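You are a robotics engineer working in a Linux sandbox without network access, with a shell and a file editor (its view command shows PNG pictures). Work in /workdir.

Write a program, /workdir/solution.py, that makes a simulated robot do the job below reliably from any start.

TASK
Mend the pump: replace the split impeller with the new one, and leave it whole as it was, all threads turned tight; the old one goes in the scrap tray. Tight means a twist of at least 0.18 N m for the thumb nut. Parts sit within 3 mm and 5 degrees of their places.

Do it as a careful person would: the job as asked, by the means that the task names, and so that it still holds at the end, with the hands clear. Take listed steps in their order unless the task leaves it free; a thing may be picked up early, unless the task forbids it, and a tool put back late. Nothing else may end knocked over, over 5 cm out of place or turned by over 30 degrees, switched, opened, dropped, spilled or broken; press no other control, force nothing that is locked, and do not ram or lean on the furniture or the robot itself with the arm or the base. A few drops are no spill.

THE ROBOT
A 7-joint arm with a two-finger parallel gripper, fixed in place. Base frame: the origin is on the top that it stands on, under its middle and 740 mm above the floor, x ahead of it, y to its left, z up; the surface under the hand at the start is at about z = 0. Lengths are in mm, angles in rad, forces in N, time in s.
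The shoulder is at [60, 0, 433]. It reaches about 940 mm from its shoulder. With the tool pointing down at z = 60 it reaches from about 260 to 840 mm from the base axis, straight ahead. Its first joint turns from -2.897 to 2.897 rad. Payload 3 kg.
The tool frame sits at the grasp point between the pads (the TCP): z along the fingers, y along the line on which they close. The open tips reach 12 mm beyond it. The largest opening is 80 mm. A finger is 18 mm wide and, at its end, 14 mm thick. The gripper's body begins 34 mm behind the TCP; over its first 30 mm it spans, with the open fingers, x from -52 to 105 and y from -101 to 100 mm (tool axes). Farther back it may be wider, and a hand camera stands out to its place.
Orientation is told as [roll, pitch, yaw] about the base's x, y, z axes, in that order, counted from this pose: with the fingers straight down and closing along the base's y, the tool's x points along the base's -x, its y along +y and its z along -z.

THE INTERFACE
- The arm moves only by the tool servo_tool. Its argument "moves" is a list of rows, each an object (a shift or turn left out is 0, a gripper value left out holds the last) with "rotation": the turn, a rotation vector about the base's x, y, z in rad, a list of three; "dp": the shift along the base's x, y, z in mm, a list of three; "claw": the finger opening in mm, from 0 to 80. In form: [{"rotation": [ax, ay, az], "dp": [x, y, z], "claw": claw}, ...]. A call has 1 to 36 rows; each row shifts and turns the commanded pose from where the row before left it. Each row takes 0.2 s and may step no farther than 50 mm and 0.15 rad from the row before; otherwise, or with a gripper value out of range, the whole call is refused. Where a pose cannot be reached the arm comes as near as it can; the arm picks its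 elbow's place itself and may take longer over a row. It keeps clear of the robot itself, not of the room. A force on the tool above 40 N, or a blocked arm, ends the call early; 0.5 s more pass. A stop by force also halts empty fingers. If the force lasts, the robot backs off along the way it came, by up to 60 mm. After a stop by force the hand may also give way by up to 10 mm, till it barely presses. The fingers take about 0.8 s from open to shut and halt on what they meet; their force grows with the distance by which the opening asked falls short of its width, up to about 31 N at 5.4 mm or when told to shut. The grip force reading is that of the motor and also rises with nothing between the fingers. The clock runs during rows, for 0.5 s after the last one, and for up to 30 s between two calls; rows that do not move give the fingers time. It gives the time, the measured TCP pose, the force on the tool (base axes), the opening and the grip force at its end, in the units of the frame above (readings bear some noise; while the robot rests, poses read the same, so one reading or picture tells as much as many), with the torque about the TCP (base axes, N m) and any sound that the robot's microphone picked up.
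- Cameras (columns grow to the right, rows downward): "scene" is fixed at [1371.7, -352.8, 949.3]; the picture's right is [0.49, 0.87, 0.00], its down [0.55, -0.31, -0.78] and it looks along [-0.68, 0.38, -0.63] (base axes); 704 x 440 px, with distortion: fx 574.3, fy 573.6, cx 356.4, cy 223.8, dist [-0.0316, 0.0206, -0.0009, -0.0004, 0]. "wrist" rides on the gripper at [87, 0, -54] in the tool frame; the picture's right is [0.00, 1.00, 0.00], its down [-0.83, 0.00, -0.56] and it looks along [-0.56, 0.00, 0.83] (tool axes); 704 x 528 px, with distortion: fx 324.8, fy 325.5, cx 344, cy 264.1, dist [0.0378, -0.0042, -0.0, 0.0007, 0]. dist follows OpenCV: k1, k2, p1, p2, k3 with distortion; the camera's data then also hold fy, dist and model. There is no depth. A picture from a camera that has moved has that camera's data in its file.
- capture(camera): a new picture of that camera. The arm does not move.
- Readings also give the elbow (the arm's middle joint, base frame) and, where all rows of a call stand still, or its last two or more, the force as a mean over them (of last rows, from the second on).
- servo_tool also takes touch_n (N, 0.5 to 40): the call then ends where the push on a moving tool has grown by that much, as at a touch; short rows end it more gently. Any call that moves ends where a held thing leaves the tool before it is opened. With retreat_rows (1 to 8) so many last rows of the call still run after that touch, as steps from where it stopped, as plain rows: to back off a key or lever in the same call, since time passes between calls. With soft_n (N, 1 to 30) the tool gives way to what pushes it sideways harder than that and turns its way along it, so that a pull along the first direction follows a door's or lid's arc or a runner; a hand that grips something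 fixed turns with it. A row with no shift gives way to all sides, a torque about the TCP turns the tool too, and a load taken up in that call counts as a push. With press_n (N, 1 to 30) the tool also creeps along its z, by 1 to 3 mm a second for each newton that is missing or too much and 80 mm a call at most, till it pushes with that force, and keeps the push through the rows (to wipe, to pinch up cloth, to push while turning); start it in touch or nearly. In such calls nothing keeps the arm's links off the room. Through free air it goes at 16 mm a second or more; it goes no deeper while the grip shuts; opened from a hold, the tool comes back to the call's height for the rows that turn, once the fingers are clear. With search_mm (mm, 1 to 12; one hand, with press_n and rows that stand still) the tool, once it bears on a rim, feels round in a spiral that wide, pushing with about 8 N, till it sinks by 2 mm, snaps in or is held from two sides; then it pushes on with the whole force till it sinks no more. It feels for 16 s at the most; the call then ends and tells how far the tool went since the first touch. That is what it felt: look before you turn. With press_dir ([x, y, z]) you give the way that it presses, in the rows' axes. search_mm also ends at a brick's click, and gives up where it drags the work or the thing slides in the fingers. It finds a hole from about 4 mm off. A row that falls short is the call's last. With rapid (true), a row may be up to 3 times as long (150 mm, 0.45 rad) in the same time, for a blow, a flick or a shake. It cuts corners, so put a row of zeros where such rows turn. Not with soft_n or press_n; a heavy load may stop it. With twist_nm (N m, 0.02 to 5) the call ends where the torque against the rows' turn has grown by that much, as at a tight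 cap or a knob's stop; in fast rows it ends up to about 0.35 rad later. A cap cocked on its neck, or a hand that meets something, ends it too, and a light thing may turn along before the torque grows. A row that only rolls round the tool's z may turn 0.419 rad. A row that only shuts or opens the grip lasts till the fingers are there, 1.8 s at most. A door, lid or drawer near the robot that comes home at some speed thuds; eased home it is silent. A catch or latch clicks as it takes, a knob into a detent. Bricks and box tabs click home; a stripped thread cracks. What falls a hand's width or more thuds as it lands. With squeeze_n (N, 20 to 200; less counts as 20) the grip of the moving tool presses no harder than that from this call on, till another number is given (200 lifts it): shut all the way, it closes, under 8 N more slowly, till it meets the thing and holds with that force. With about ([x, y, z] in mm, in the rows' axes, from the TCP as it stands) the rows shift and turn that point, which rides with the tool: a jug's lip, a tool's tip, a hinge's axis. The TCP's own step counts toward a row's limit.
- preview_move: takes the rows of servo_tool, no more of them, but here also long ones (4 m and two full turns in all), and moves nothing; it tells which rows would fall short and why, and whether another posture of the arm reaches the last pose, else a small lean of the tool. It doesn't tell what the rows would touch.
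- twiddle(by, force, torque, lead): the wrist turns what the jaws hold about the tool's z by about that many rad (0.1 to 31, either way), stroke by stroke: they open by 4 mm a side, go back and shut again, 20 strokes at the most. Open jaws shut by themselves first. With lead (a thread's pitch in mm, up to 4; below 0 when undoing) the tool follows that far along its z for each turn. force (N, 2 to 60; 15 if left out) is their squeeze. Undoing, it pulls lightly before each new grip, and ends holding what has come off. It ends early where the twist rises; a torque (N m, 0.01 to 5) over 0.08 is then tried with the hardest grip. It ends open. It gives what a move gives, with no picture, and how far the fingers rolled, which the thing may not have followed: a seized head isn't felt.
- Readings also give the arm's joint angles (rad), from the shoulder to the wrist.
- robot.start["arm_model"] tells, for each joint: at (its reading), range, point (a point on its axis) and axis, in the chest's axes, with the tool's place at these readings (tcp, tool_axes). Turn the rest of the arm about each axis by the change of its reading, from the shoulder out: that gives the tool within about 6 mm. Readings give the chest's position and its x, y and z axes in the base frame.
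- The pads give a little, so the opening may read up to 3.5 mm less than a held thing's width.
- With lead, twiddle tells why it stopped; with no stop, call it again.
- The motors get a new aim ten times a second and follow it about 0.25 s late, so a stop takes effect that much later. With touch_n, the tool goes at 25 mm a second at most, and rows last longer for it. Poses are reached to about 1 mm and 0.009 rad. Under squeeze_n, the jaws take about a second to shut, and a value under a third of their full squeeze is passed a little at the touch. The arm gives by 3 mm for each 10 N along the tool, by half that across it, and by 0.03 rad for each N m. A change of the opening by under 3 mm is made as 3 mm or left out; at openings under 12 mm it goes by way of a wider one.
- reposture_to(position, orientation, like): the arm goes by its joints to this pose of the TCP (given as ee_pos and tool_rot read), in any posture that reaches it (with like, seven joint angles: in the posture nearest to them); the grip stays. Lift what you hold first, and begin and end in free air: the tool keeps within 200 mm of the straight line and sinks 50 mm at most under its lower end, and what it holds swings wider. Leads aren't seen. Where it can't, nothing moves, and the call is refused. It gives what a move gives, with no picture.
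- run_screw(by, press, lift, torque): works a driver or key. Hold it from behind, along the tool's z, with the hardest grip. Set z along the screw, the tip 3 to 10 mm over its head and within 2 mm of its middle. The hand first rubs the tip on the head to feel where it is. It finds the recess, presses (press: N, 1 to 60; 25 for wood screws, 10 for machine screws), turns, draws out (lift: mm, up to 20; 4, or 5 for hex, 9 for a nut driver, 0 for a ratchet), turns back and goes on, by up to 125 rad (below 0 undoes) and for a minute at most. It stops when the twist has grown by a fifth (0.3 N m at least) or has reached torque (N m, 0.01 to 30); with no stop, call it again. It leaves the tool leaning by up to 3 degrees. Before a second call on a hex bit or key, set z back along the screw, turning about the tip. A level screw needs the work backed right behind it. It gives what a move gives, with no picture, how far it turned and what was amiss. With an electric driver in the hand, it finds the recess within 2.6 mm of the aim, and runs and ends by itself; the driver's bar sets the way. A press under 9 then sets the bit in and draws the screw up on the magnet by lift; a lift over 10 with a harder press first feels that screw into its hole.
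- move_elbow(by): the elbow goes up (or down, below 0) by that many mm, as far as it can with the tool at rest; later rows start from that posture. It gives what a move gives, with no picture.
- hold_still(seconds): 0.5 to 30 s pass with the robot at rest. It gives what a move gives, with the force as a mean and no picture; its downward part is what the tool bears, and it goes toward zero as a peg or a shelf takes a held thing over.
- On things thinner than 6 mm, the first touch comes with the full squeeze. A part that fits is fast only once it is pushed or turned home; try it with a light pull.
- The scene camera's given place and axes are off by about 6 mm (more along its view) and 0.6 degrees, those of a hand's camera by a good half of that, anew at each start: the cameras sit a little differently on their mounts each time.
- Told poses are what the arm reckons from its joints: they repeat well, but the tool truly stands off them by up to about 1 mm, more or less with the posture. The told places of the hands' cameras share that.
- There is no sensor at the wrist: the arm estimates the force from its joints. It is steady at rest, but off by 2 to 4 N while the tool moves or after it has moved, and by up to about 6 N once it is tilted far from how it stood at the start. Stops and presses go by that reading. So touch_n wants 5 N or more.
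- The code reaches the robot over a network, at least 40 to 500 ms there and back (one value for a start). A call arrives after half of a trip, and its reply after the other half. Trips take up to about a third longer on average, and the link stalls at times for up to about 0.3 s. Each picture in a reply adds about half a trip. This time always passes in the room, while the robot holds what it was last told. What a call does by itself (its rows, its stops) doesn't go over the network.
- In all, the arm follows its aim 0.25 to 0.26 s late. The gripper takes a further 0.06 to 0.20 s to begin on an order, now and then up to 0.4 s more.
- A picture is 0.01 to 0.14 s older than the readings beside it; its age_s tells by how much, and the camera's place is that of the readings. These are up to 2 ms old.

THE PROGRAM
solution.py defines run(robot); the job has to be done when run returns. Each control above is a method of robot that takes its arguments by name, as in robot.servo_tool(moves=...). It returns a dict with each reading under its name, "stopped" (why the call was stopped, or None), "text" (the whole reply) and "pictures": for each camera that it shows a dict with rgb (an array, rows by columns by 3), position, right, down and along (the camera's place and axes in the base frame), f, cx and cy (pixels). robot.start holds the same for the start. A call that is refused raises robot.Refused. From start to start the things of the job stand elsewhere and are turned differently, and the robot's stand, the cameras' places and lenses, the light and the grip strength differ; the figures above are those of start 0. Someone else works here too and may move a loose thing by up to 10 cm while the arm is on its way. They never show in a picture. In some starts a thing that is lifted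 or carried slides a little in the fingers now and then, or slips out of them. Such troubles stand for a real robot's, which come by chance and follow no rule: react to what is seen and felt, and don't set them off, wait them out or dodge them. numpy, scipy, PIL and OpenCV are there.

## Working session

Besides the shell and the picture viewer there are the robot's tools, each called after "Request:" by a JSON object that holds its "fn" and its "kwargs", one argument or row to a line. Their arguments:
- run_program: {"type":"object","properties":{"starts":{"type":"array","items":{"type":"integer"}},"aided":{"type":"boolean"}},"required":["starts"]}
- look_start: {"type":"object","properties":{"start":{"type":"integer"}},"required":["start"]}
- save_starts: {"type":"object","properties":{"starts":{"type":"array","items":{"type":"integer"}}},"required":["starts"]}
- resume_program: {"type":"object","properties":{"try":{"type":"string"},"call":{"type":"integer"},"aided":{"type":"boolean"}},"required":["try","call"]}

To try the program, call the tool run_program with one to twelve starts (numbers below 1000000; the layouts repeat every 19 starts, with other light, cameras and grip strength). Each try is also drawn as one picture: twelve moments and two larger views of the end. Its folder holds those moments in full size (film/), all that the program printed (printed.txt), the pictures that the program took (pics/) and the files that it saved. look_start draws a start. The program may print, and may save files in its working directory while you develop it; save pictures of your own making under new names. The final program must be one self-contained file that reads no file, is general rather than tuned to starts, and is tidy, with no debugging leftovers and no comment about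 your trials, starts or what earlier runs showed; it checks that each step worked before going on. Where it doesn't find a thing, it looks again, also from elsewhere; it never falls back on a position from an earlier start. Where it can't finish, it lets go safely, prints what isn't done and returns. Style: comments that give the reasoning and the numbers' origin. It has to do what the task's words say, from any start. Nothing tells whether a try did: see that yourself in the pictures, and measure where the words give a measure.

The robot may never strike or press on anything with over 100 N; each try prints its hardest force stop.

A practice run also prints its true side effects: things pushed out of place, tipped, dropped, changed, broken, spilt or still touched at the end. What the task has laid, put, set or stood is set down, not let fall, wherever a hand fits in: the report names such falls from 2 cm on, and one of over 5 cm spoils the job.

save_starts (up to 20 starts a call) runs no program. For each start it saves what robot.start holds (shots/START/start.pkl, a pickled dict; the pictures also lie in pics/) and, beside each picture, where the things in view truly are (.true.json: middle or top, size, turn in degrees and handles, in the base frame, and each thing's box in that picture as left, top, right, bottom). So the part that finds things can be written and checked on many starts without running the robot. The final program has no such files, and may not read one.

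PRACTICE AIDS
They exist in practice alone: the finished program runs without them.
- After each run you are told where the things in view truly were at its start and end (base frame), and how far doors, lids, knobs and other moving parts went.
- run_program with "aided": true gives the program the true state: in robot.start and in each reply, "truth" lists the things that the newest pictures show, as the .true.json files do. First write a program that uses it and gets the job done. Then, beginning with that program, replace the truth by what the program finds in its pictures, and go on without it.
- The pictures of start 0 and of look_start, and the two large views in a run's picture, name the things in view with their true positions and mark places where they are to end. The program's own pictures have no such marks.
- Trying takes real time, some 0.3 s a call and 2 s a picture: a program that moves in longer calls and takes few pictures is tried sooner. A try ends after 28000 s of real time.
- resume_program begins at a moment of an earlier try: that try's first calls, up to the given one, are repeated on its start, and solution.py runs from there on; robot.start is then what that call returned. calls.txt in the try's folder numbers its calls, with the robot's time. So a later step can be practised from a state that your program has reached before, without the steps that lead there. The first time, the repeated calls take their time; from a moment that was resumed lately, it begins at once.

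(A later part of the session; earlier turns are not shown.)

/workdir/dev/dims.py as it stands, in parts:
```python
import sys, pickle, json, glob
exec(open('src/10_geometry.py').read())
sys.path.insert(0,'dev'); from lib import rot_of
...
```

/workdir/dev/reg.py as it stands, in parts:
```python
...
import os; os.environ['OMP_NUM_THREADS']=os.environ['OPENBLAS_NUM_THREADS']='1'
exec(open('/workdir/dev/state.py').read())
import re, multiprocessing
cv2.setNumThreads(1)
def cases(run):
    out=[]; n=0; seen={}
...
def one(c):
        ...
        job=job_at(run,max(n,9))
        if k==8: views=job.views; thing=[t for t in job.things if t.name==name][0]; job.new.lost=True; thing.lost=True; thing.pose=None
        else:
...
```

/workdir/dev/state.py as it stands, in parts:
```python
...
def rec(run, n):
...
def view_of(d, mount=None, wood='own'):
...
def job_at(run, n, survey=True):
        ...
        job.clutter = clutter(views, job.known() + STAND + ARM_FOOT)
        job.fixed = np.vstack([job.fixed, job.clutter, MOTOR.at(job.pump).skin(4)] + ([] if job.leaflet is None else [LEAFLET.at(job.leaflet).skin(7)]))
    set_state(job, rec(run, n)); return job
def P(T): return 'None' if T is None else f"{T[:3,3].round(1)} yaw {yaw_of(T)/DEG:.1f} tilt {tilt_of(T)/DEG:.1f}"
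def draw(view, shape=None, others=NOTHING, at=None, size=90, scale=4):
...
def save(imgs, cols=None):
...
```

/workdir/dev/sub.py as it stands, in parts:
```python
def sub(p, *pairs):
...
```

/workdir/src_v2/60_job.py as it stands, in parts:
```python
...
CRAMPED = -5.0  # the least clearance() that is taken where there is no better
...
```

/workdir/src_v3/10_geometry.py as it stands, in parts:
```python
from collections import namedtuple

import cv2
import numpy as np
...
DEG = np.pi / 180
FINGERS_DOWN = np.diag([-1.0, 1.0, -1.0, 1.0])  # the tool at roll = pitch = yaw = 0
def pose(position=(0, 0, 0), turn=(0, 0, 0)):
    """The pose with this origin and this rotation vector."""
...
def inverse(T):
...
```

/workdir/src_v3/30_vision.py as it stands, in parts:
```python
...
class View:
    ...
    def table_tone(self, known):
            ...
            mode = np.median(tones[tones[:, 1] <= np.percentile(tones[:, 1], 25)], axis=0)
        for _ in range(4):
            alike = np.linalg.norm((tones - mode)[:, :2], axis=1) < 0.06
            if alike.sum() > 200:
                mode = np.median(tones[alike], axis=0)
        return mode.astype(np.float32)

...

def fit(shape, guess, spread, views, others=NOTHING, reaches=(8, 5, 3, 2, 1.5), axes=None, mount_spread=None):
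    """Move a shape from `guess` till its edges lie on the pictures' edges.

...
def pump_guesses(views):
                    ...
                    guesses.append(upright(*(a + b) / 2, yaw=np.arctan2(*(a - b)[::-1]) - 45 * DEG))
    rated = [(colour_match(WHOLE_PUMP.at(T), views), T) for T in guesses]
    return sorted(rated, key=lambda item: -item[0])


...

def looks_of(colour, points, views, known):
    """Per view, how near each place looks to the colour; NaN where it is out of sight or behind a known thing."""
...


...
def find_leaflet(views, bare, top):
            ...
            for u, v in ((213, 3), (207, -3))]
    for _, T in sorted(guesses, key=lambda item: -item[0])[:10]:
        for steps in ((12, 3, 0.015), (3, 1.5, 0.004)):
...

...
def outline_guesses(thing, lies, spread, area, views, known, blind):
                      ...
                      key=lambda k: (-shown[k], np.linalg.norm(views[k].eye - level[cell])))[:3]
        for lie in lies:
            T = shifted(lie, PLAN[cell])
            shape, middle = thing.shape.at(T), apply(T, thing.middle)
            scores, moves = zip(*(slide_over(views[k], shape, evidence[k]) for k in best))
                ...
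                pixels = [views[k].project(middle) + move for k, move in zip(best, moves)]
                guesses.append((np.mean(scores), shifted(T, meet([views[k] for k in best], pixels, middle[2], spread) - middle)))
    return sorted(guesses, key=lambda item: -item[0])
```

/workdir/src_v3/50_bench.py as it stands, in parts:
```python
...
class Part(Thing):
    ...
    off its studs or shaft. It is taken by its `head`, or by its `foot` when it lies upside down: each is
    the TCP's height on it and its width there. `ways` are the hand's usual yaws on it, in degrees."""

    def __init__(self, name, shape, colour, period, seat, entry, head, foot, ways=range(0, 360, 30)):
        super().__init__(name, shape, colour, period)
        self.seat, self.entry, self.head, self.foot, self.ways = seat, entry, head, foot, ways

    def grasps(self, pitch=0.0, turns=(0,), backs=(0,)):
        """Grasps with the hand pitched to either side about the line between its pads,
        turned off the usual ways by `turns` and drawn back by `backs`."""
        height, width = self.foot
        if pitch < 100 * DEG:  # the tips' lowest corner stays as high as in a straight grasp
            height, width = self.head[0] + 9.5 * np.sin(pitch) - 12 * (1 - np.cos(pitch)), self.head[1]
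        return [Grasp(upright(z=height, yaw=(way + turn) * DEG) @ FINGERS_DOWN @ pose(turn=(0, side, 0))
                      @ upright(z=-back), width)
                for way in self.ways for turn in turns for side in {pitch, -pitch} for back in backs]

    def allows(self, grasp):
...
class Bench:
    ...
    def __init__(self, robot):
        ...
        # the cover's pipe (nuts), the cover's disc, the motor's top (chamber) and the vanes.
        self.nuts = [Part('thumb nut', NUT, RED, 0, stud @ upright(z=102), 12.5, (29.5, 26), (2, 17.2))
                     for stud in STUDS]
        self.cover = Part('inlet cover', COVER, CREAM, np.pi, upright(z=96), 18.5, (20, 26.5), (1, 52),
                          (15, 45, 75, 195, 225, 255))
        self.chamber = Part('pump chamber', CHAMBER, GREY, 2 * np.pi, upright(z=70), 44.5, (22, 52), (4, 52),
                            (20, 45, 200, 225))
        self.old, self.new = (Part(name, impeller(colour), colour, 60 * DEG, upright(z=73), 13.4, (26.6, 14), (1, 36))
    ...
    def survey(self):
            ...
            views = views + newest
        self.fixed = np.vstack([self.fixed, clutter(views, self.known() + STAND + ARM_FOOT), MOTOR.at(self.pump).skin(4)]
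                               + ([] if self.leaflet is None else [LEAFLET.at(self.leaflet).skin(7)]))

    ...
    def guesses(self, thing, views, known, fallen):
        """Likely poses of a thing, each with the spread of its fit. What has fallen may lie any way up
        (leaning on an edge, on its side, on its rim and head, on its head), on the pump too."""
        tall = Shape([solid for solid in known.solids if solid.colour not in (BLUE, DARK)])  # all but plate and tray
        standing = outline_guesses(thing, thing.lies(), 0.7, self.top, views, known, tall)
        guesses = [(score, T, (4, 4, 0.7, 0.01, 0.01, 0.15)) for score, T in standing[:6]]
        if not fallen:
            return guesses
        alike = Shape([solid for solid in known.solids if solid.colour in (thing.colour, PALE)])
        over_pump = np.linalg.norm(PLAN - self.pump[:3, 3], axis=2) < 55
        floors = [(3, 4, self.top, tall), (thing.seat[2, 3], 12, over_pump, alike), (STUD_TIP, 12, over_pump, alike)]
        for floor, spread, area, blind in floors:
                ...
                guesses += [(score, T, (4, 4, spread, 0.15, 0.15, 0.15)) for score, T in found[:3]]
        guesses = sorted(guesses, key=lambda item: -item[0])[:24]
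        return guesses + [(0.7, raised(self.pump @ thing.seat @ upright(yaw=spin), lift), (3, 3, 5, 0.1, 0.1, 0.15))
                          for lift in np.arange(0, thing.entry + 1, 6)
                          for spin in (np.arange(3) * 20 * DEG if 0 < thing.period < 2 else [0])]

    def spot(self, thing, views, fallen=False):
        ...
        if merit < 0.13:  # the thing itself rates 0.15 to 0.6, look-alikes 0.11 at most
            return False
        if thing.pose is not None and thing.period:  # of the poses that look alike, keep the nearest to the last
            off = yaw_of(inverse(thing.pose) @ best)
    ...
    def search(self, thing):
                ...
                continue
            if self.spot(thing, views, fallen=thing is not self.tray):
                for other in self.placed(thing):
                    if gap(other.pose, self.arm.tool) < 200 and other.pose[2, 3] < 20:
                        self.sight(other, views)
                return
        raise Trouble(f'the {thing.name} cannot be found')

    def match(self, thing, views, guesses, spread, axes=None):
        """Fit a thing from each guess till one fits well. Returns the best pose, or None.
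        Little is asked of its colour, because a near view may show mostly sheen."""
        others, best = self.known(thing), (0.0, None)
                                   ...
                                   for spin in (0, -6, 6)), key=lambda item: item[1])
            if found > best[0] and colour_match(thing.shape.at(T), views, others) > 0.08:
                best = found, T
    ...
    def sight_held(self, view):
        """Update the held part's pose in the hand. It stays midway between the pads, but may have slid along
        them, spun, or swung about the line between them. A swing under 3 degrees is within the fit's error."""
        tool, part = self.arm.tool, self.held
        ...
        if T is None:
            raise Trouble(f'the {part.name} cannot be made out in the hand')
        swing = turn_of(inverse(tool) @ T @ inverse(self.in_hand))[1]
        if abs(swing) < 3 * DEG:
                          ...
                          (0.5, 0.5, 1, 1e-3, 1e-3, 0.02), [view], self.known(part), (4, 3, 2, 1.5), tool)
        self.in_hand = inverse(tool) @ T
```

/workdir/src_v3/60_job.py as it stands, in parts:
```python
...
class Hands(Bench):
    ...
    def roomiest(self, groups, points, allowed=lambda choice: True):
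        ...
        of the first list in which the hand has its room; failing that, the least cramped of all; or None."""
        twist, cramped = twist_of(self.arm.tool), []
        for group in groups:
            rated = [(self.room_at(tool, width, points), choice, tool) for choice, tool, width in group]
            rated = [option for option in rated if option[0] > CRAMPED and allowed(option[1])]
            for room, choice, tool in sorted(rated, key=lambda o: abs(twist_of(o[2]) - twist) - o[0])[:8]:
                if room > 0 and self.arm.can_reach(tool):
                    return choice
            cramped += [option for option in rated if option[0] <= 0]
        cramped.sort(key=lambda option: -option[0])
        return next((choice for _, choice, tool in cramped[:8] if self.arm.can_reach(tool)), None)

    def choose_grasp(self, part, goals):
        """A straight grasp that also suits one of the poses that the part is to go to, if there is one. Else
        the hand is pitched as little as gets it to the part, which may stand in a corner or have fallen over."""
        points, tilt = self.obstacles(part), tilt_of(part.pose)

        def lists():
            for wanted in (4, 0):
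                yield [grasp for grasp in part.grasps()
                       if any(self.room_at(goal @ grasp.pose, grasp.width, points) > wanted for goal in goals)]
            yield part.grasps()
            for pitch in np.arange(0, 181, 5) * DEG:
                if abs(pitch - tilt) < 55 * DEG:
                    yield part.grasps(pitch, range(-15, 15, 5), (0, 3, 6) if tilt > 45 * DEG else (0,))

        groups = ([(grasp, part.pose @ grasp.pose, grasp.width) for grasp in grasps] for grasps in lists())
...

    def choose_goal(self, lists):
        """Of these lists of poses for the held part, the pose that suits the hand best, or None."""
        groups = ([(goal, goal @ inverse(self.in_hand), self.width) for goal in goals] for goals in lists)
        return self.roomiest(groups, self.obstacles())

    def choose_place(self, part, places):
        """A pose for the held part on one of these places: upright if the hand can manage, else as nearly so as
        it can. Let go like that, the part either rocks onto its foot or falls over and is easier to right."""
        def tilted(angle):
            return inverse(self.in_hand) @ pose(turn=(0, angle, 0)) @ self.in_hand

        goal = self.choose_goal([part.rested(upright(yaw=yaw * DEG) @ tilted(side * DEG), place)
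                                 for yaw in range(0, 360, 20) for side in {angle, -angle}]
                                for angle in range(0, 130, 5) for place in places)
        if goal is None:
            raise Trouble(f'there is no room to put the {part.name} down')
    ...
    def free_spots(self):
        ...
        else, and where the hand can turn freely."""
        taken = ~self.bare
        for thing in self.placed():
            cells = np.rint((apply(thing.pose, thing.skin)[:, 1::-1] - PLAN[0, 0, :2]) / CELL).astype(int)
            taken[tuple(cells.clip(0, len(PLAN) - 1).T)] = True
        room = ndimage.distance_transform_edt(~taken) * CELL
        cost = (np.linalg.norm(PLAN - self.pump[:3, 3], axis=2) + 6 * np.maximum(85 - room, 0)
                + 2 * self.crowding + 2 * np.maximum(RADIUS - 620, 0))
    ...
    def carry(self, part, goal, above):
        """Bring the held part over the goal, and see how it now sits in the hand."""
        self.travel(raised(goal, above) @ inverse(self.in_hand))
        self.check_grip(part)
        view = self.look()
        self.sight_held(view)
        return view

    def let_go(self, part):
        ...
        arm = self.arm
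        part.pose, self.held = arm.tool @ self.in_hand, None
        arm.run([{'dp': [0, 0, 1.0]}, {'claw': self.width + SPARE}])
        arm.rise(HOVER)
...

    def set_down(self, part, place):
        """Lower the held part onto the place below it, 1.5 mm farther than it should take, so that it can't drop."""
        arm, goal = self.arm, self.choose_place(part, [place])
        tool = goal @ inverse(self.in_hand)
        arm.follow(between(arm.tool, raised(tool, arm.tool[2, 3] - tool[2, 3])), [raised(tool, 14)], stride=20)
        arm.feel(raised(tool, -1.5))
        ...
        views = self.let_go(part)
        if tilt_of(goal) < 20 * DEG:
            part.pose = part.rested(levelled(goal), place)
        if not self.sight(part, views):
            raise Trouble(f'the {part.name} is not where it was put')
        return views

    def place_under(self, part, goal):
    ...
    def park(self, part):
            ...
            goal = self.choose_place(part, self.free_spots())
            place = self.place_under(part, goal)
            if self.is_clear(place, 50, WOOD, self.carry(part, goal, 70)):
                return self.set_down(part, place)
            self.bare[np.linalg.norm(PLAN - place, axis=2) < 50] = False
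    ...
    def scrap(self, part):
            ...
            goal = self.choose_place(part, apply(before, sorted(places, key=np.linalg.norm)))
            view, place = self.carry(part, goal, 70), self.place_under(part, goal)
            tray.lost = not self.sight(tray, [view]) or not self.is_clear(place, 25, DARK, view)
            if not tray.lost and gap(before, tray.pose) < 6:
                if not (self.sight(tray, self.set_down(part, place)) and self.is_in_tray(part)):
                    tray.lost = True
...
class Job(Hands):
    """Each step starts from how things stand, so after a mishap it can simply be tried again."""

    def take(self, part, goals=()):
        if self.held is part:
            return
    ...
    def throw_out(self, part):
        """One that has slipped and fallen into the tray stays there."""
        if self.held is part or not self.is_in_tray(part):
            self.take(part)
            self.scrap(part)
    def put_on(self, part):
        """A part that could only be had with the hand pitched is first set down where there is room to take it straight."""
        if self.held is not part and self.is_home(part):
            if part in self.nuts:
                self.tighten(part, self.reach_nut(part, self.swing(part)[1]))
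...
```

```bash
cd /workdir && cat > /tmp/ed.py <<'E'
exec(open('/workdir/dev/sub.py').read())
sub('src/30_vision.py',
('''def looks_of(colour, points, views, known):''','''def footprint(points):
    """The cells of PLAN that lie under these points."""
    cells = np.zeros(PLAN.shape[:2], bool)
    cells[tuple(np.rint((points[:, 1::-1] - PLAN[0, 0, :2]) / CELL).astype(int).clip(0, len(PLAN) - 1).T)] = True
    return cells


def looks_of(colour, points, views, known):'''),
('''        for lie in lies:
            T = shifted(lie, PLAN[cell])
''','''        here = []
        for lie in lies:
            T = shifted(lie, PLAN[cell])
'''),
('''                guesses.append((np.mean(scores), shifted(T, meet([views[k] for k in best], pixels, middle[2], spread) - middle)))
    return sorted(guesses, key=lambda item: -item[0])
''','''                here.append((np.mean(scores), shifted(T, meet([views[k] for k in best], pixels, middle[2], spread) - middle)))
        if here and colour_match(thing.shape.at(best_first(here)[0][1]), views, known) > 0.08:
            guesses += here
    return best_first(guesses)
'''),
('''    rated = [(colour_match(WHOLE_PUMP.at(T), views), T) for T in guesses]
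    return sorted(rated, key=lambda item: -item[0])
''','''    return best_first((colour_match(WHOLE_PUMP.at(T), views), T) for T in guesses)
'''),
('''in sorted(guesses, key=lambda item: -item[0])[:10]:''','''in best_first(guesses)[:10]:'''),
('''def fit(shape, guess''','''def best_first(rated):
    """Sorts tuples that begin with a rating."""
    return sorted(rated, key=lambda item: -item[0])


def fit(shape, guess'''))
sub('src/50_bench.py',
('''    the TCP's height on it and its width there. `ways` are the hand's usual yaws on it, in degrees."""

    def __init__(self, name, shape, colour, period, seat, entry, head, foot, ways=range(0, 360, 30)):
        super().__init__(name, shape, colour, period)
        self.seat, self.entry, self.head, self.foot, self.ways = seat, entry, head, foot, ways

    def grasps(self, pitch=0.0, turns=(0,), backs=(0,)):
        """Grasps with the hand pitched to either side about the line between its pads,
        turned off the usual ways by `turns` and drawn back by `backs`."""
        height, width = self.foot
        if pitch < 100 * DEG:  # the tips' lowest corner stays as high as in a straight grasp
            height, width = self.head[0] + 9.5 * np.sin(pitch) - 12 * (1 - np.cos(pitch)), self.head[1]
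        return [Grasp(upright(z=height, yaw=(way + turn) * DEG) @ FINGERS_DOWN @ pose(turn=(0, side, 0))
                      @ upright(z=-back), width)
                for way in self.ways for turn in turns for side in {pitch, -pitch} for back in backs]
''','''    the TCP's height on it and its width there; `ear` is that height if it can be taken by an ear as well.
    `ways` are the hand's usual yaws on it. From a tilt of up to `rocks` it rocks back onto its foot. (Degrees.)"""

    def __init__(self, name, shape, colour, period, seat, entry, head, foot, ear=None, ways=range(0, 360, 30), rocks=55):
        super().__init__(name, shape, colour, period)
        self.seat, self.entry, self.head, self.foot = seat, entry, head, foot
        self.ear, self.ways, self.rocks = ear, ways, rocks

    def grasps(self, ways, pitch=0.0, backs=(0,), by_ear=False):
        """Grasps from these ways, with the hand pitched to either side about the
        line between its pads, and drawn back by `backs`."""
        height, width = (self.ear, 18) if by_ear else self.head
        height += 9.5 * np.sin(pitch) - 12 * (1 - np.cos(pitch))  # keeps the tips' lowest corner at its height
        if pitch >= 100 * DEG:
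            height, width = self.foot[0], 18 if by_ear else self.foot[1]
        return [Grasp(centre @ upright(z=height, yaw=way * DEG) @ FINGERS_DOWN @ pose(turn=(0, side, 0))
                      @ upright(z=-back), width)
                for centre in (STUDS if by_ear else [np.eye(4)]) for way in ways
                for side in {pitch, -pitch} for back in backs]
'''),
('''12.5, (29.5, 26), (2, 17.2))''','''12.5, (29.5, 26), (2, 17.2), rocks=15)'''),
('''                          (15, 45, 75, 195, 225, 255))''','''                          ear=14, ways=(15, 45, 75, 195, 225, 255))'''),
('''                            (20, 45, 200, 225))''','''                            ear=22, ways=(20, 45, 200, 225))'''),
('''        self.fixed = np.vstack([self.fixed, clutter(views, self.known() + STAND + ARM_FOOT), MOTOR.at(self.pump).skin(4)]
''','''        others = clutter(views, self.known() + STAND + ARM_FOOT)
        self.top &= ~ndimage.binary_dilation(footprint(others[others[:, 2] > 20]), iterations=2)  # no part can lie there
        self.fixed = np.vstack([self.fixed, others, MOTOR.at(self.pump).skin(4)]
'''),
('''        (leaning on an edge, on its side, on its rim and head, on its head), on the pump too."""
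        tall = Shape([solid for solid in known.solids if solid.colour not in (BLUE, DARK)])  # all but plate and tray
        standing = outline_guesses(thing, thing.lies(), 0.7, self.top, views, known, tall)
''','''        (leaning on an edge, on its side, on its rim and head, on its head), on the pump too. Among so many
        poses only a steep view can tell, so it is looked for no farther off than the camera is high."""
        eye = np.mean([view.eye for view in views], axis=0)
        area = self.top & (np.linalg.norm(PLAN[..., :2] - eye[:2], axis=2) < (eye[2] if fallen else np.inf))
        tall = Shape([solid for solid in known.solids if solid.colour not in (BLUE, DARK)])  # all but plate and tray
        standing = outline_guesses(thing, thing.lies(), 0.7, area, views, known, tall)
'''),
('''        if not fallen:
            return guesses
''','''        if not fallen or thing is self.tray:
            return guesses
'''),
('''floors = [(3, 4, self.top, tall),''','''floors = [(4, 4, area, tall),'''),
('''        guesses = sorted(guesses, key=lambda item: -item[0])[:24]
        return guesses + [(0.7, raised(self.pump @ thing.seat @ upright(yaw=spin), lift), (3, 3, 5, 0.1, 0.1, 0.15))
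                          for lift in np.arange(0, thing.entry + 1, 6)
                          for spin in (np.arange(3) * 20 * DEG if 0 < thing.period < 2 else [0])]
''','''        fallen_back = [(0.7, raised(self.pump @ thing.seat @ upright(yaw=spin), lift), (3, 3, 5, 0.1, 0.1, 0.15))
                       for lift in np.arange(0, thing.entry + 1, 6)
                       for spin in (np.arange(3) * 20 * DEG if 0 < thing.period < 2 else [0])]
        return best_first(guesses)[:24] + fallen_back
'''),
('''            if self.spot(thing, views, fallen=thing is not self.tray):
                for other in self.placed(thing):
                    if gap(other.pose, self.arm.tool) < 200 and other.pose[2, 3] < 20:
                        self.sight(other, views)
                return
''','''            if self.spot(thing, views, fallen=True):
                for other in self.placed(thing):
                    if gap(other.pose, self.arm.tool) < 200 and not self.is_on_pump(other) and not self.sight(other, views):
                        self.spot(other, views, fallen=True)
                return views
'''),
('''        """Fit a thing from each guess till one fits well. Returns the best pose, or None.
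        Little is asked of its colour, because a near view may show mostly sheen."""''',
'''        """Fit a thing from each guess till one fits well. Returns the best pose, or None. Its colour
        is asked for only where there is doubt, because a near view may show mostly sheen or shade."""'''),
('''            if found > best[0] and colour_match(thing.shape.at(T), views, others) > 0.08:''',
'''            if found > best[0] and (found > 0.7 or thing is self.held or colour_match(thing.shape.at(T), views, others) > 0.08):'''),
('''        """Update the held part's pose in the hand. It stays midway between the pads, but may have slid along
        them, spun, or swung about the line between them. A swing under 3 degrees is within the fit's error."""''',
'''        """Update the held part's pose in the hand; False if it can't be made out. It stays midway between the pads, but
        may have slid along them, spun, or swung about the line between them. Under 3 degrees of swing is the fit's error."""'''),
('''            raise Trouble(f'the {part.name} cannot be made out in the hand')
''','''            return False
'''),
('''        self.in_hand = inverse(tool) @ T
''','''        self.in_hand = inverse(tool) @ T
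        return True
'''))
sub('src/60_job.py',
('''        twist, cramped = twist_of(self.arm.tool), []
        for group in groups:
            rated = [(self.room_at(tool, width, points), choice, tool) for choice, tool, width in group]
            rated = [option for option in rated if option[0] > CRAMPED and allowed(option[1])]
            for room, choice, tool in sorted(rated, key=lambda o: abs(twist_of(o[2]) - twist) - o[0])[:8]:
                if room > 0 and self.arm.can_reach(tool):
                    return choice
            cramped += [option for option in rated if option[0] <= 0]
        cramped.sort(key=lambda option: -option[0])
        return next((choice for _, choice, tool in cramped[:8] if self.arm.can_reach(tool)), None)
''','''        def first_in_reach(options):
            options = islice((option for option in options if allowed(option[1])), 8)
            return next((choice for _, choice, tool in options if self.arm.can_reach(tool)), None)

        twist, cramped = twist_of(self.arm.tool), []
        for group in groups:
            rated = [(self.room_at(tool, width, points), choice, tool) for choice, tool, width in group]
            roomy = [option for option in rated if option[0] > 0]
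            choice = first_in_reach(sorted(roomy, key=lambda option: abs(twist_of(option[2]) - twist) - option[0]))
            if choice is not None:
                return choice
            cramped += [option for option in rated if CRAMPED < option[0] <= 0]
        return first_in_reach(best_first(cramped))
'''),
('''        the hand is pitched as little as gets it to the part, which may stand in a corner or have fallen over."""''',
'''        the hand is pitched as little as gets it to the part, which may stand in a corner or have fallen over.
        An ear is the last resort."""'''),
('''                yield [grasp for grasp in part.grasps()
''','''                yield [grasp for grasp in part.grasps(part.ways)
'''),
('''            yield part.grasps()
            for pitch in np.arange(0, 181, 5) * DEG:
                if abs(pitch - tilt) < 55 * DEG:
                    yield part.grasps(pitch, range(-15, 15, 5), (0, 3, 6) if tilt > 45 * DEG else (0,))
''','''            yield part.grasps(part.ways)
            for by_ear in (False, True) if part.ear else (False,):
                for pitch in np.arange(0, 181, 5) * DEG:
                    if abs(pitch - tilt) < 55 * DEG:
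                        yield part.grasps(range(0, 360, 5), pitch, (0, 3, 6) if tilt > 45 * DEG else (0,), by_ear)
'''),
('''    def choose_goal(self, lists):''','''    def choose_goal(self, lists, allowed=lambda goal: True):'''),
('''        return self.roomiest(groups, self.obstacles())
''','''        return self.roomiest(groups, self.obstacles(), allowed)
'''),
('''        it can. Let go like that, the part either rocks onto its foot or falls over and is easier to right."""
        def tilted(angle):
            return inverse(self.in_hand) @ pose(turn=(0, angle, 0)) @ self.in_hand

        goal = self.choose_goal([part.rested(upright(yaw=yaw * DEG) @ tilted(side * DEG), place)
                                 for yaw in range(0, 360, 20) for side in {angle, -angle}]
                                for angle in range(0, 130, 5) for place in places)
''','''        it can. If it would not rock onto its foot from there, it is laid on its side, in such a way that a hand
        which leans 45 degrees toward its head can take it again and right it further."""
        def tilted(angle):
            return inverse(self.in_hand) @ pose(turn=(0, angle, 0)) @ self.in_hand

        def leads_on(goal):
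            if part is self.old or tilt_of(goal) < (part.rocks + 3) * DEG:
                return True
            x, y, _ = apply(goal, (0, 0, part.head[0]))
            tool = upright(x, y, 25, np.arctan2(goal[1, 2], goal[0, 2])) @ pose(turn=(0, 45 * DEG, 0)) @ FINGERS_DOWN
            return self.room_at(tool, part.head[1], self.obstacles()) > 5 and self.arm.can_reach(tool)

        goal = self.choose_goal(([part.rested(upright(yaw=yaw * DEG) @ tilted(side * DEG), place)
                                  for yaw in range(0, 360, 20) for side in {angle, -angle}]
                                 for angle in range(0, 130, 5) if not part.rocks < angle < 80 for place in places), leads_on)
'''),
('''        taken = ~self.bare
        for thing in self.placed():
            cells = np.rint((apply(thing.pose, thing.skin)[:, 1::-1] - PLAN[0, 0, :2]) / CELL).astype(int)
            taken[tuple(cells.clip(0, len(PLAN) - 1).T)] = True
        room = ndimage.distance_transform_edt(~taken) * CELL
''','''        free = self.bare & ~footprint(np.vstack([apply(thing.pose, thing.skin) for thing in self.placed()]))
        room = ndimage.distance_transform_edt(free) * CELL
'''),
('''        """Bring the held part over the goal, and see how it now sits in the hand."""
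        self.travel(raised(goal, above) @ inverse(self.in_hand))
        self.check_grip(part)
        view = self.look()
        self.sight_held(view)
        return view
''','''        """Bring the held part over the goal, and take a picture."""
        self.travel(raised(goal, above) @ inverse(self.in_hand))
        self.check_grip(part)
        return self.look()
'''),
('''    def set_down(self, part, place):
        """Lower the held part onto the place below it, 1.5 mm farther than it should take, so that it can't drop."""
        arm, goal = self.arm, self.choose_place(part, [place])
''','''    def set_down(self, part, place):
        """Lower the held part onto the place below it, 1.5 mm farther than it should take, so that
        it can't drop. Returns pictures that show where it has come to rest."""
        arm, goal = self.arm, self.choose_place(part, [place])
'''),
('''        if tilt_of(goal) < 20 * DEG:
            part.pose = part.rested(levelled(goal), place)
        if not self.sight(part, views):
            raise Trouble(f'the {part.name} is not where it was put')
        return views
''','''        part.pose = part.rested(levelled(goal), place)
        part.lost = tilt_of(goal) > (part.rocks + 3) * DEG or not self.sight(part, views)
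        return self.search(part) if part.lost else views
'''),
('''            place = self.place_under(part, goal)
            if self.is_clear(place, 50, WOOD, self.carry(part, goal, 70)):
''','''            view, place = self.carry(part, goal, 70), self.place_under(part, goal)
            self.sight_held(view)
            if self.is_clear(place, 50, WOOD, view):
'''),
('''            tray.lost = not self.sight(tray, [view]) or''','''            self.sight_held(view)
            tray.lost = not self.sight(tray, [view]) or'''),
('''        for _ in range(4):
            self.refit_pump([view])
''','''        for _ in range(4):
            if not self.sight_held(view):
                raise Trouble(f'the {part.name} cannot be made out in the hand')
            self.refit_pump([view])
'''),
('''            view = self.look()
            self.sight_held(view)

''','''            view = self.look()

'''),
('''        """One that has slipped and fallen into the tray stays there."""
        if self.held is part or not self.is_in_tray(part):
''','''        """If it has slipped and fallen into the tray, one try is made to take it up and set it down properly."""
        slipped, self.slipped = self.slipped, None
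        if part in (self.held, slipped) or not self.is_in_tray(part):
'''),
('''        """A part that could only be had with the hand pitched is first set down where there is room to take it straight."""
        if self.held is not part and self.is_home(part):
''','''        """A part that is still held after a mishap, or could only be had with the
        hand pitched, is first set down where there is room to take it straight."""
        if self.held is part:
            self.park(part)
        if self.is_home(part):
'''),
('''            part.pose, self.held = arm.tool @ self.in_hand, None
        if not self.held:''','''            part.pose, self.held, self.slipped = arm.tool @ self.in_hand, None, part
        if not self.held:'''),
('''    """Each step starts from how things stand, so after a mishap it can simply be tried again."""
''','''    """Each step starts from how things stand, so after a mishap it can simply be tried again."""

    slipped = None  # the part that last fell out of the fingers
'''))
sub('src/10_geometry.py',('from collections import namedtuple\n','from collections import namedtuple\nfrom itertools import islice\n'))
sub('dev/state.py',('''        job.fixed = np.vstack([job.fixed, job.clutter''','''        job.top &= ~ndimage.binary_dilation(footprint(job.clutter[job.clutter[:, 2] > 20]), iterations=2)
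        job.fixed = np.vstack([job.fixed, job.clutter'''))
sub('dev/reg.py',('''def cases(run):''','''import inspect
_src=open('/workdir/src/50_bench.py').read(); _i=_src.index('    def spot('); _j=_src.index('    def search(')
_t='class _B:\\n'+_src[_i:_j].replace("        known, merit, best =","        self.all_ratings=[]\\n        known, merit, best =").replace("            if rating > merit and","            if apply(T, thing.corners)[:, 2].min() > -5: self.all_ratings.append((rating, apply(T, thing.middle)))\\n            if rating > merit and").replace("        if merit < ","        self.ratings=[merit]\\n        if merit < ")
exec(_t); Bench.spot=_B.spot
def cases(run):'''),
('''if k==8: views=job.views;''','''if k==8: job.map_table(job.views); views=job.views;'''))
E
python3 /tmp/ed.py && cat dev/load.py && time python3 dev/reg.py fallen 026 027 2>&1 | cut -c1-150
```

```text
import sys,glob,pickle,json,time
sys.path.insert(0,'/workdir/dev')
for _f in sorted(glob.glob('/workdir/src/[1-8]*.py')): exec(compile(open(_f).read(),_f,'exec'))
from truth import things
np.set_printoptions(precision=2,suppress=True,linewidth=200)
def tool_of(r): return pose(r['ee_pos'],Rotation.from_euler('xyz',r['tool_rot']).as_rotvec())@FINGERS_DOWN
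def true_pose(t): return upright(*t['centre'][:2],yaw=t['yaw']*DEG)
def survey_files(): return sorted(glob.glob('/workdir/runs/01[456]_start*/survey.pkl'),key=lambda f:int(f.split('start')[1].split('/')[0])%19)
def load_survey(f,mount=np.eye(4)):
    d=pickle.load(open(f,'rb')); n=int(f.split('start')[1].split('/')[0]); T={}
    for l in d['log']:
        for t in l['truth']:
            if 'centre' in t: T[t['name']]=t
    return n,d,[View(l['pic'],fingers(l['w'],2.5).at(l['tool']),mount) for l in d['log']],T
026 40 38 pump chamber 4 ok   e 3.1 tilt 0 dt 0 r [0.4  0.03] cpu 20
026 40 52 thumb nut 4 ok   e 1.7 tilt 0 dt 0 r [0.33 0.  ] cpu 3
026 40 66 thumb nut 4 ok   e 1.6 tilt 0 dt 0 r [0.42 0.  ] cpu 3
026 41 14 thumb nut 4 ok   e 1.8 tilt 180 dt -1 r [0.3 0. ] cpu 3
026 41 24 inlet cover 4 ok   e 0.4 tilt 0 dt 0 r [0.46 0.01] cpu 9
026 41 34 split impeller 4 ok   e 0.6 tilt 0 dt 0 r [0.22 0.  ] cpu 9
026 41 38 split impeller 4 ok   e 0.6 tilt 0 dt 0 r [0.23 0.  ] cpu 8
026 42 34 new impeller 4 ok   e 1.4 tilt 0 dt 0 r [0.48 0.02] cpu 11
026 43 26 pump chamber 4 ok   e 1.9 tilt 0 dt 0 r [0.41 0.05] cpu 24
026 43 32 split impeller 4 ok   e 0.6 tilt 0 dt 0 r [0.39 0.  ] cpu 10
026 43 50 inlet cover 4 ok   e 1.2 tilt 0 dt 0 r [0.44 0.01] cpu 8
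026 43 54 inlet cover 4 ok   e 1.2 tilt 0 dt 0 r [0.44 0.01] cpu 8
026 45 30 split impeller 4 ok   e 0.9 tilt 0 dt 0 r [0.31 0.  ] cpu 9
026 45 36 split impeller 4 ok   e 4.2 tilt 135 dt 5 r [0.24 0.01] cpu 8
026 45 48 pump chamber 4 ok   e 4.3 tilt 0 dt 0 r [0.32 0.02] cpu 24
026 46 22 inlet cover 4 ok   e 1.4 tilt 0 dt 0 r [0.39 0.02] cpu 8
026 46 32 split impeller 4 ok   e 0.9 tilt 176 dt 0 r [0.27 0.  ] cpu 10
026 46 36 split impeller 4 ok   e 2.3 tilt 176 dt -5 r [0.44 0.  ] cpu 8
026 47 43 inlet cover 4 ok   e 1.3 tilt 0 dt 0 r [0.44 0.01] cpu 8
026 47 47 inlet cover 4 ok   e 1.4 tilt 0 dt 0 r [0.44 0.01] cpu 8
026 47 69 inlet cover 4 ok   e 1.1 tilt 0 dt 0 r [0.55 0.  ] cpu 13
026 48 22 inlet cover 4 ok   e 1.1 tilt 0 dt 0 r [0.28 0.02] cpu 9
026 48 32 split impeller 4 ok   e 3.3 tilt 12 dt 0 r [0.2 0. ] cpu 9
026 48 36 split impeller 4 ok   e 3.9 tilt 12 dt -1 r [0.22 0.  ] cpu 8
026 49 14 thumb nut 4 ok   e 0.8 tilt 0 dt 0 r [0.39 0.  ] cpu 3
026 49 20 thumb nut 4 ok   e 0.7 tilt 0 dt 0 r [0.39 0.  ] cpu 3
026 49 46 inlet cover 4 ok   e 0.9 tilt 0 dt 0 r [0.43 0.02] cpu 8
026 49 50 inlet cover 4 ok   e 1.2 tilt 0 dt 0 r [0.44 0.02] cpu 8
026 50 22 inlet cover 4 ok   e 1.2 tilt 0 dt 0 r [0.42 0.02] cpu 8
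026 50 43 inlet cover 4 ok   e 1.1 tilt 0 dt 0 r [0.4  0.01] cpu 8
026 50 61 inlet cover 4 ok   e 1.0 tilt 180 dt -0 r [0.4  0.03] cpu 6
026 50 65 inlet cover 1 MISS [0.05 0.05] was False
026 50 69 inlet cover 4 ok   e 0.9 tilt 180 dt -0 r [0.49 0.01] cpu 8
026 50 75 inlet cover 4 ok   e 0.7 tilt 180 dt -0 r [0.47 0.01] cpu 9
026 50 79 inlet cover 1 MISS [0.01 0.01] was False
026 52 22 inlet cover 4 ok   e 1.3 tilt 0 dt 0 r [0.36 0.01] cpu 9
026 52 28 pump chamber 4 BAD  e 6.3 tilt 19 dt 0 r [0.38 0.02] cpu 42
026 52 50 inlet cover 4 ok   e 0.7 tilt 0 dt 0 r [0.35 0.01] cpu 9
026 53 14 thumb nut 4 ok   e 1.1 tilt 0 dt 0 r [0.41 0.01] cpu 3
026 53 48 thumb nut 4 ok   e 0.7 tilt 0 dt 0 r [0.34 0.  ] cpu 4
027 54 14 thumb nut 4 ok   e 3.6 tilt 79 dt 2 r [0.27 0.  ] cpu 3
027 54 28 pump chamber 4 ok   e 4.4 tilt 0 dt 0 r [0.41 0.02] cpu 16
027 54 46 inlet cover 4 ok   e 1.6 tilt 0 dt 0 r [0.42 0.01] cpu 8
027 54 65 thumb nut 4 ok   e 1.4 tilt 0 dt 0 r [0.38 0.  ] cpu 3
027 54 71 thumb nut 4 ok   e 1.8 tilt 180 dt -1 r [0.29 0.  ] cpu 3
027 56 32 new impeller 4 ok   e 1.5 tilt 0 dt 0 r [0.32 0.04] cpu 11
027 57 14 thumb nut 4 ok   e 0.9 tilt 180 dt -0 r [0.23 0.  ] cpu 3
027 57 32 split impeller 4 ok   e 1.6 tilt 0 dt 0 r [0.18 0.  ] cpu 9
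027 57 36 split impeller 4 ok   e 1.5 tilt 0 dt 0 r [0.19 0.  ] cpu 9
027 58 22 inlet cover 4 ok   e 0.9 tilt 0 dt 0 r [0.46 0.02] cpu 9
027 58 28 pump chamber 4 ok   e 1.4 tilt 0 dt 0 r [0.41 0.02] cpu 18
027 58 34 split impeller 4 ok   e 0.8 tilt 0 dt 0 r [0.23 0.  ] cpu 8
027 59 18 thumb nut 4 ok   e 1.7 tilt 180 dt -1 r [0.31 0.01] cpu 3
027 59 36 new impeller 4 ok   e 0.6 tilt 0 dt 0 r [0.55 0.01] cpu 10
027 59 42 new impeller 4 ok   e 1.1 tilt 180 dt -1 r [0.25 0.02] cpu 9
027 59 43 new impeller 1 MISS [0.01 0.01] was False
027 59 61 new impeller 1 ok   e 0.4 tilt 0 dt 0 r [0.57 0.  ] cpu 0
027 60 29 new impeller 1 MISS [0. 0.] was True
027 60 35 new impeller 4 ok   e 2.1 tilt 0 dt 0 r [0.54 0.04] cpu 10
027 60 46 pump chamber 4 BAD  e 7.1 tilt 0 dt 0 r [0.4  0.06] cpu 16
027 60 64 thumb nut 4 ok   e 1.7 tilt 0 dt 0 r [0.42 0.  ] cpu 3
027 61 22 inlet cover 4 ok   e 0.9 tilt 0 dt 0 r [0.39 0.01] cpu 15
027 61 41 pump chamber 4 BAD  e 5.5 tilt 0 dt 0 r [0.39 0.15] cpu 28
027 62 22 inlet cover 4 ok   e 1.2 tilt 0 dt 0 r [0.43 0.08] cpu 9
027 62 28 pump chamber 4 ok   e 1.5 tilt 180 dt -1 r [0.4  0.03] cpu 18
027 62 41 pump chamber 4 ok   e 1.8 tilt 180 dt -1 r [0.37 0.02] cpu 31
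027 63 14 thumb nut 4 ok   e 2.4 tilt 79 dt -2 r [0.42 0.  ] cpu 3
027 63 28 pump chamber 4 MISS [0.04 0.02] was True
027 63 28 thumb nut 4 MISS [0.02 0.  ] was False
027 63 35 scrap tray 4 ok   e 2.4 tilt 0 dt 0 r [0.35 0.  ] cpu 1
027 63 39 split impeller 4 ok   e 4.7 tilt 135 dt -1 r [0.36 0.  ] cpu 9
027 63 39 thumb nut 4 MISS [0.02 0.  ] was False
027 63 48 pump chamber 4 BAD  e 208.5 tilt 90 dt -90 r [0.14 0.14] cpu 5
027 64 26 pump chamber 4 BAD  e 5.9 tilt 0 dt 0 r [0.46 0.02] cpu 20
027 64 26 thumb nut 4 MISS [0.04 0.  ] was False
027 64 41 pump chamber 4 BAD  e 6.1 tilt 0 dt 0 r [0.41 0.02] cpu 28
027 64 41 thumb nut 4 MISS [0.04 0.  ] was False
027 64 59 thumb nut 1 MISS [0.03 0.  ] was False
027 64 63 thumb nut 4 ok   e 0.5 tilt 90 dt -1 r [0.43 0.  ] cpu 3
027 64 67 thumb nut 1 MISS [0.03 0.  ] was False
027 64 71 thumb nut 4 ok   e 2.9 tilt 79 dt -0 r [0.41 0.  ] cpu 3
027 64 75 thumb nut 1 MISS [0.02 0.01] was False
027 64 79 thumb nut 4 ok   e 1.1 tilt 180 dt -1 r [0.35 0.  ] cpu 3
027 64 104 thumb nut 1 MISS [0.02 0.01] was False
027 64 108 thumb nut 4 ok   e 0.9 tilt 180 dt -1 r [0.34 0.  ] cpu 3
027 64 118 thumb nut 4 ok   e 3.3 tilt 79 dt -1 r [0.43 0.  ] cpu 3
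027 64 122 thumb nut 1 MISS [0.02 0.02] was False
027 64 126 thumb nut 4 ok   e 0.9 tilt 180 dt -1 r [0.35 0.  ] cpu 3
027 64 132 thumb nut 4 ok   e 2.7 tilt 79 dt -1 r [0.4 0. ] cpu 3
027 65 18 thumb nut 4 ok   e 1.1 tilt 0 dt 0 r [0.36 0.  ] cpu 3
027 65 28 pump chamber 4 MISS [0.05 0.04] was True
027 65 38 new impeller 4 ok   e 0.8 tilt 0 dt 0 r [0.53 0.03] cpu 10
real	7m37.085s
user	14m56.295s
sys	0m7.229s
```

```bash
cd /workdir && grep -n "SPOT new" runs/027_start60/log.txt | cut -c1-200; cat > /tmp/f.py <<'E'
exec(open('/workdir/dev/state.py').read())
imgs=[]
for run,n,name in (('027_start63',48,'chamber'),('027_start61',41,'chamber')):
    job=job_at(run,n); views=[view_of(rec(run,j)) for j in range(n-3,n+1)]
    th=getattr(job,name); known=job.known(th); R=[]
    for s,T,sp in job.guesses(th,views,known,True):
        U,found,_=fit(th.shape, T, sp, views, known, (8, 6, 4, 3, 2, 1.5), pose(apply(T, th.middle)))
        cm=colour_match(th.shape.at(U), views, known)
        R.append((found**2*np.sqrt(s*cm),U,f'{s:.2f} {P(U)} {found:.2f} {cm:.2f}'))
    R=best_first(R); 
    for r in R[:12]: print(round(r[0],2),r[2])
    print()
    U=next(r[1] for r in R if r[0]<0.2)
    imgs+=[draw(v,th.shape.at(U),at=apply(U,th.middle),size=100,scale=2) for v in views]
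job=job_at('027_start60',29); v=view_of(rec('027_start60',29)); print(P(job.new.pose),[t for t in rec('027_start60',29)['truth'] if 'new' in t['name']])
imgs+=[cv2.resize(v.rgb,(400,400)), cv2.resize(np.uint8(np.dstack([job.top*255]*3)),(400,400)),cv2.resize(np.uint8(np.dstack([v.likeness(PALE)*255]*3)),(400,400))]
save(imgs,4)
E
python3 /tmp/f.py
```

```text
25:  SPOT new impeller views 8 fallen False -> True [ 84.1 553.1  -0.3] yaw 9.7 tilt 0.0 cpu 2.2 | T [82.0, 553.0, 11.0] yaw -170.0 tilt 0
319:      SPOT new impeller views 1 fallen False -> True [106.4 608.    0. ] yaw 14.4 tilt 0.0 cpu 0.3 | T [105.0, 608.0, 11.0] yaw -166.0 tilt 0
365:  SPOT new impeller views 4 fallen True -> True [106.9 608.2  -0.4] yaw 13.9 tilt 0.0 cpu 7.8 | T [105.0, 609.0, 11.0] yaw -166.0 tilt 0
0.14 0.70 [549.8 144.1 102. ] yaw -7.4 tilt 2.6 0.48 0.50
0.1 0.70 [551.7 143.2 100.6] yaw -3.4 tilt 6.3 0.42 0.46
0.09 0.70 [549.4 145.6  79.8] yaw 0.8 tilt 0.5 0.40 0.43
0.09 0.70 [549.4 146.   69.1] yaw 1.2 tilt 2.3 0.40 0.44
0.09 0.70 [550.9 144.5  88.1] yaw -1.6 tilt 3.9 0.40 0.43
0.08 0.46 [592.3 -47.2  43. ] yaw 120.6 tilt 135.4 0.43 0.38
0.06 0.70 [552.7 140.5  88.7] yaw -2.1 tilt 11.5 0.35 0.40
0.06 0.45 [592.1 -35.5  26.8] yaw -126.3 tilt 80.9 0.34 0.63
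0.05 0.70 [551.  145.9  75.9] yaw 2.8 tilt 4.5 0.31 0.44
0.05 0.45 [601.6 -52.1  20.3] yaw 26.6 tilt 24.2 0.33 0.53
0.05 0.45 [581.7 -61.   31.2] yaw 82.1 tilt 74.6 0.37 0.32
0.05 0.70 [553.3 144.2 113.7] yaw -3.5 tilt 7.1 0.31 0.38

0.39 0.70 [-55.  375.6   1.1] yaw 40.1 tilt 0.1 0.79 0.55
0.38 0.67 [-55.  375.6   0.9] yaw 40.1 tilt 0.1 0.79 0.55
0.38 0.68 [-55.  375.6   1. ] yaw 40.1 tilt 0.2 0.79 0.55
0.33 0.69 [-54.4 375.5   0.8] yaw 40.4 tilt 1.7 0.73 0.55
0.23 0.57 [-54.9 375.5  27.1] yaw 130.0 tilt 179.8 0.67 0.46
0.23 0.55 [-55.1 375.5   0.8] yaw -140.0 tilt 0.2 0.67 0.47
0.22 0.56 [-55.3 375.4   0.9] yaw -139.9 tilt 0.9 0.66 0.46
0.21 0.63 [-54.9 375.7   0.6] yaw 48.3 tilt 0.2 0.60 0.53
0.21 0.63 [-54.9 375.7   0.7] yaw 48.3 tilt 0.4 0.60 0.53
0.17 0.67 [-55.6 379.    0.2] yaw 38.1 tilt 8.6 0.52 0.57
0.16 0.48 [-54.9 375.6   0.6] yaw 28.4 tilt 0.1 0.58 0.48
0.16 0.58 [-54.9 375.5  27. ] yaw -95.3 tilt 179.0 0.54 0.51

[ 84.1 553.1  -0.3] yaw 9.7 tilt 0.0 [{'name': 'new impeller', 'centre': [105.0, 608.0, 11.0], 'size': [36.0, 36.0, 22.0], 'yaw': -166.0, 'tilt': 0, 'foot_top_z': [0.0, 22.0]}]
```

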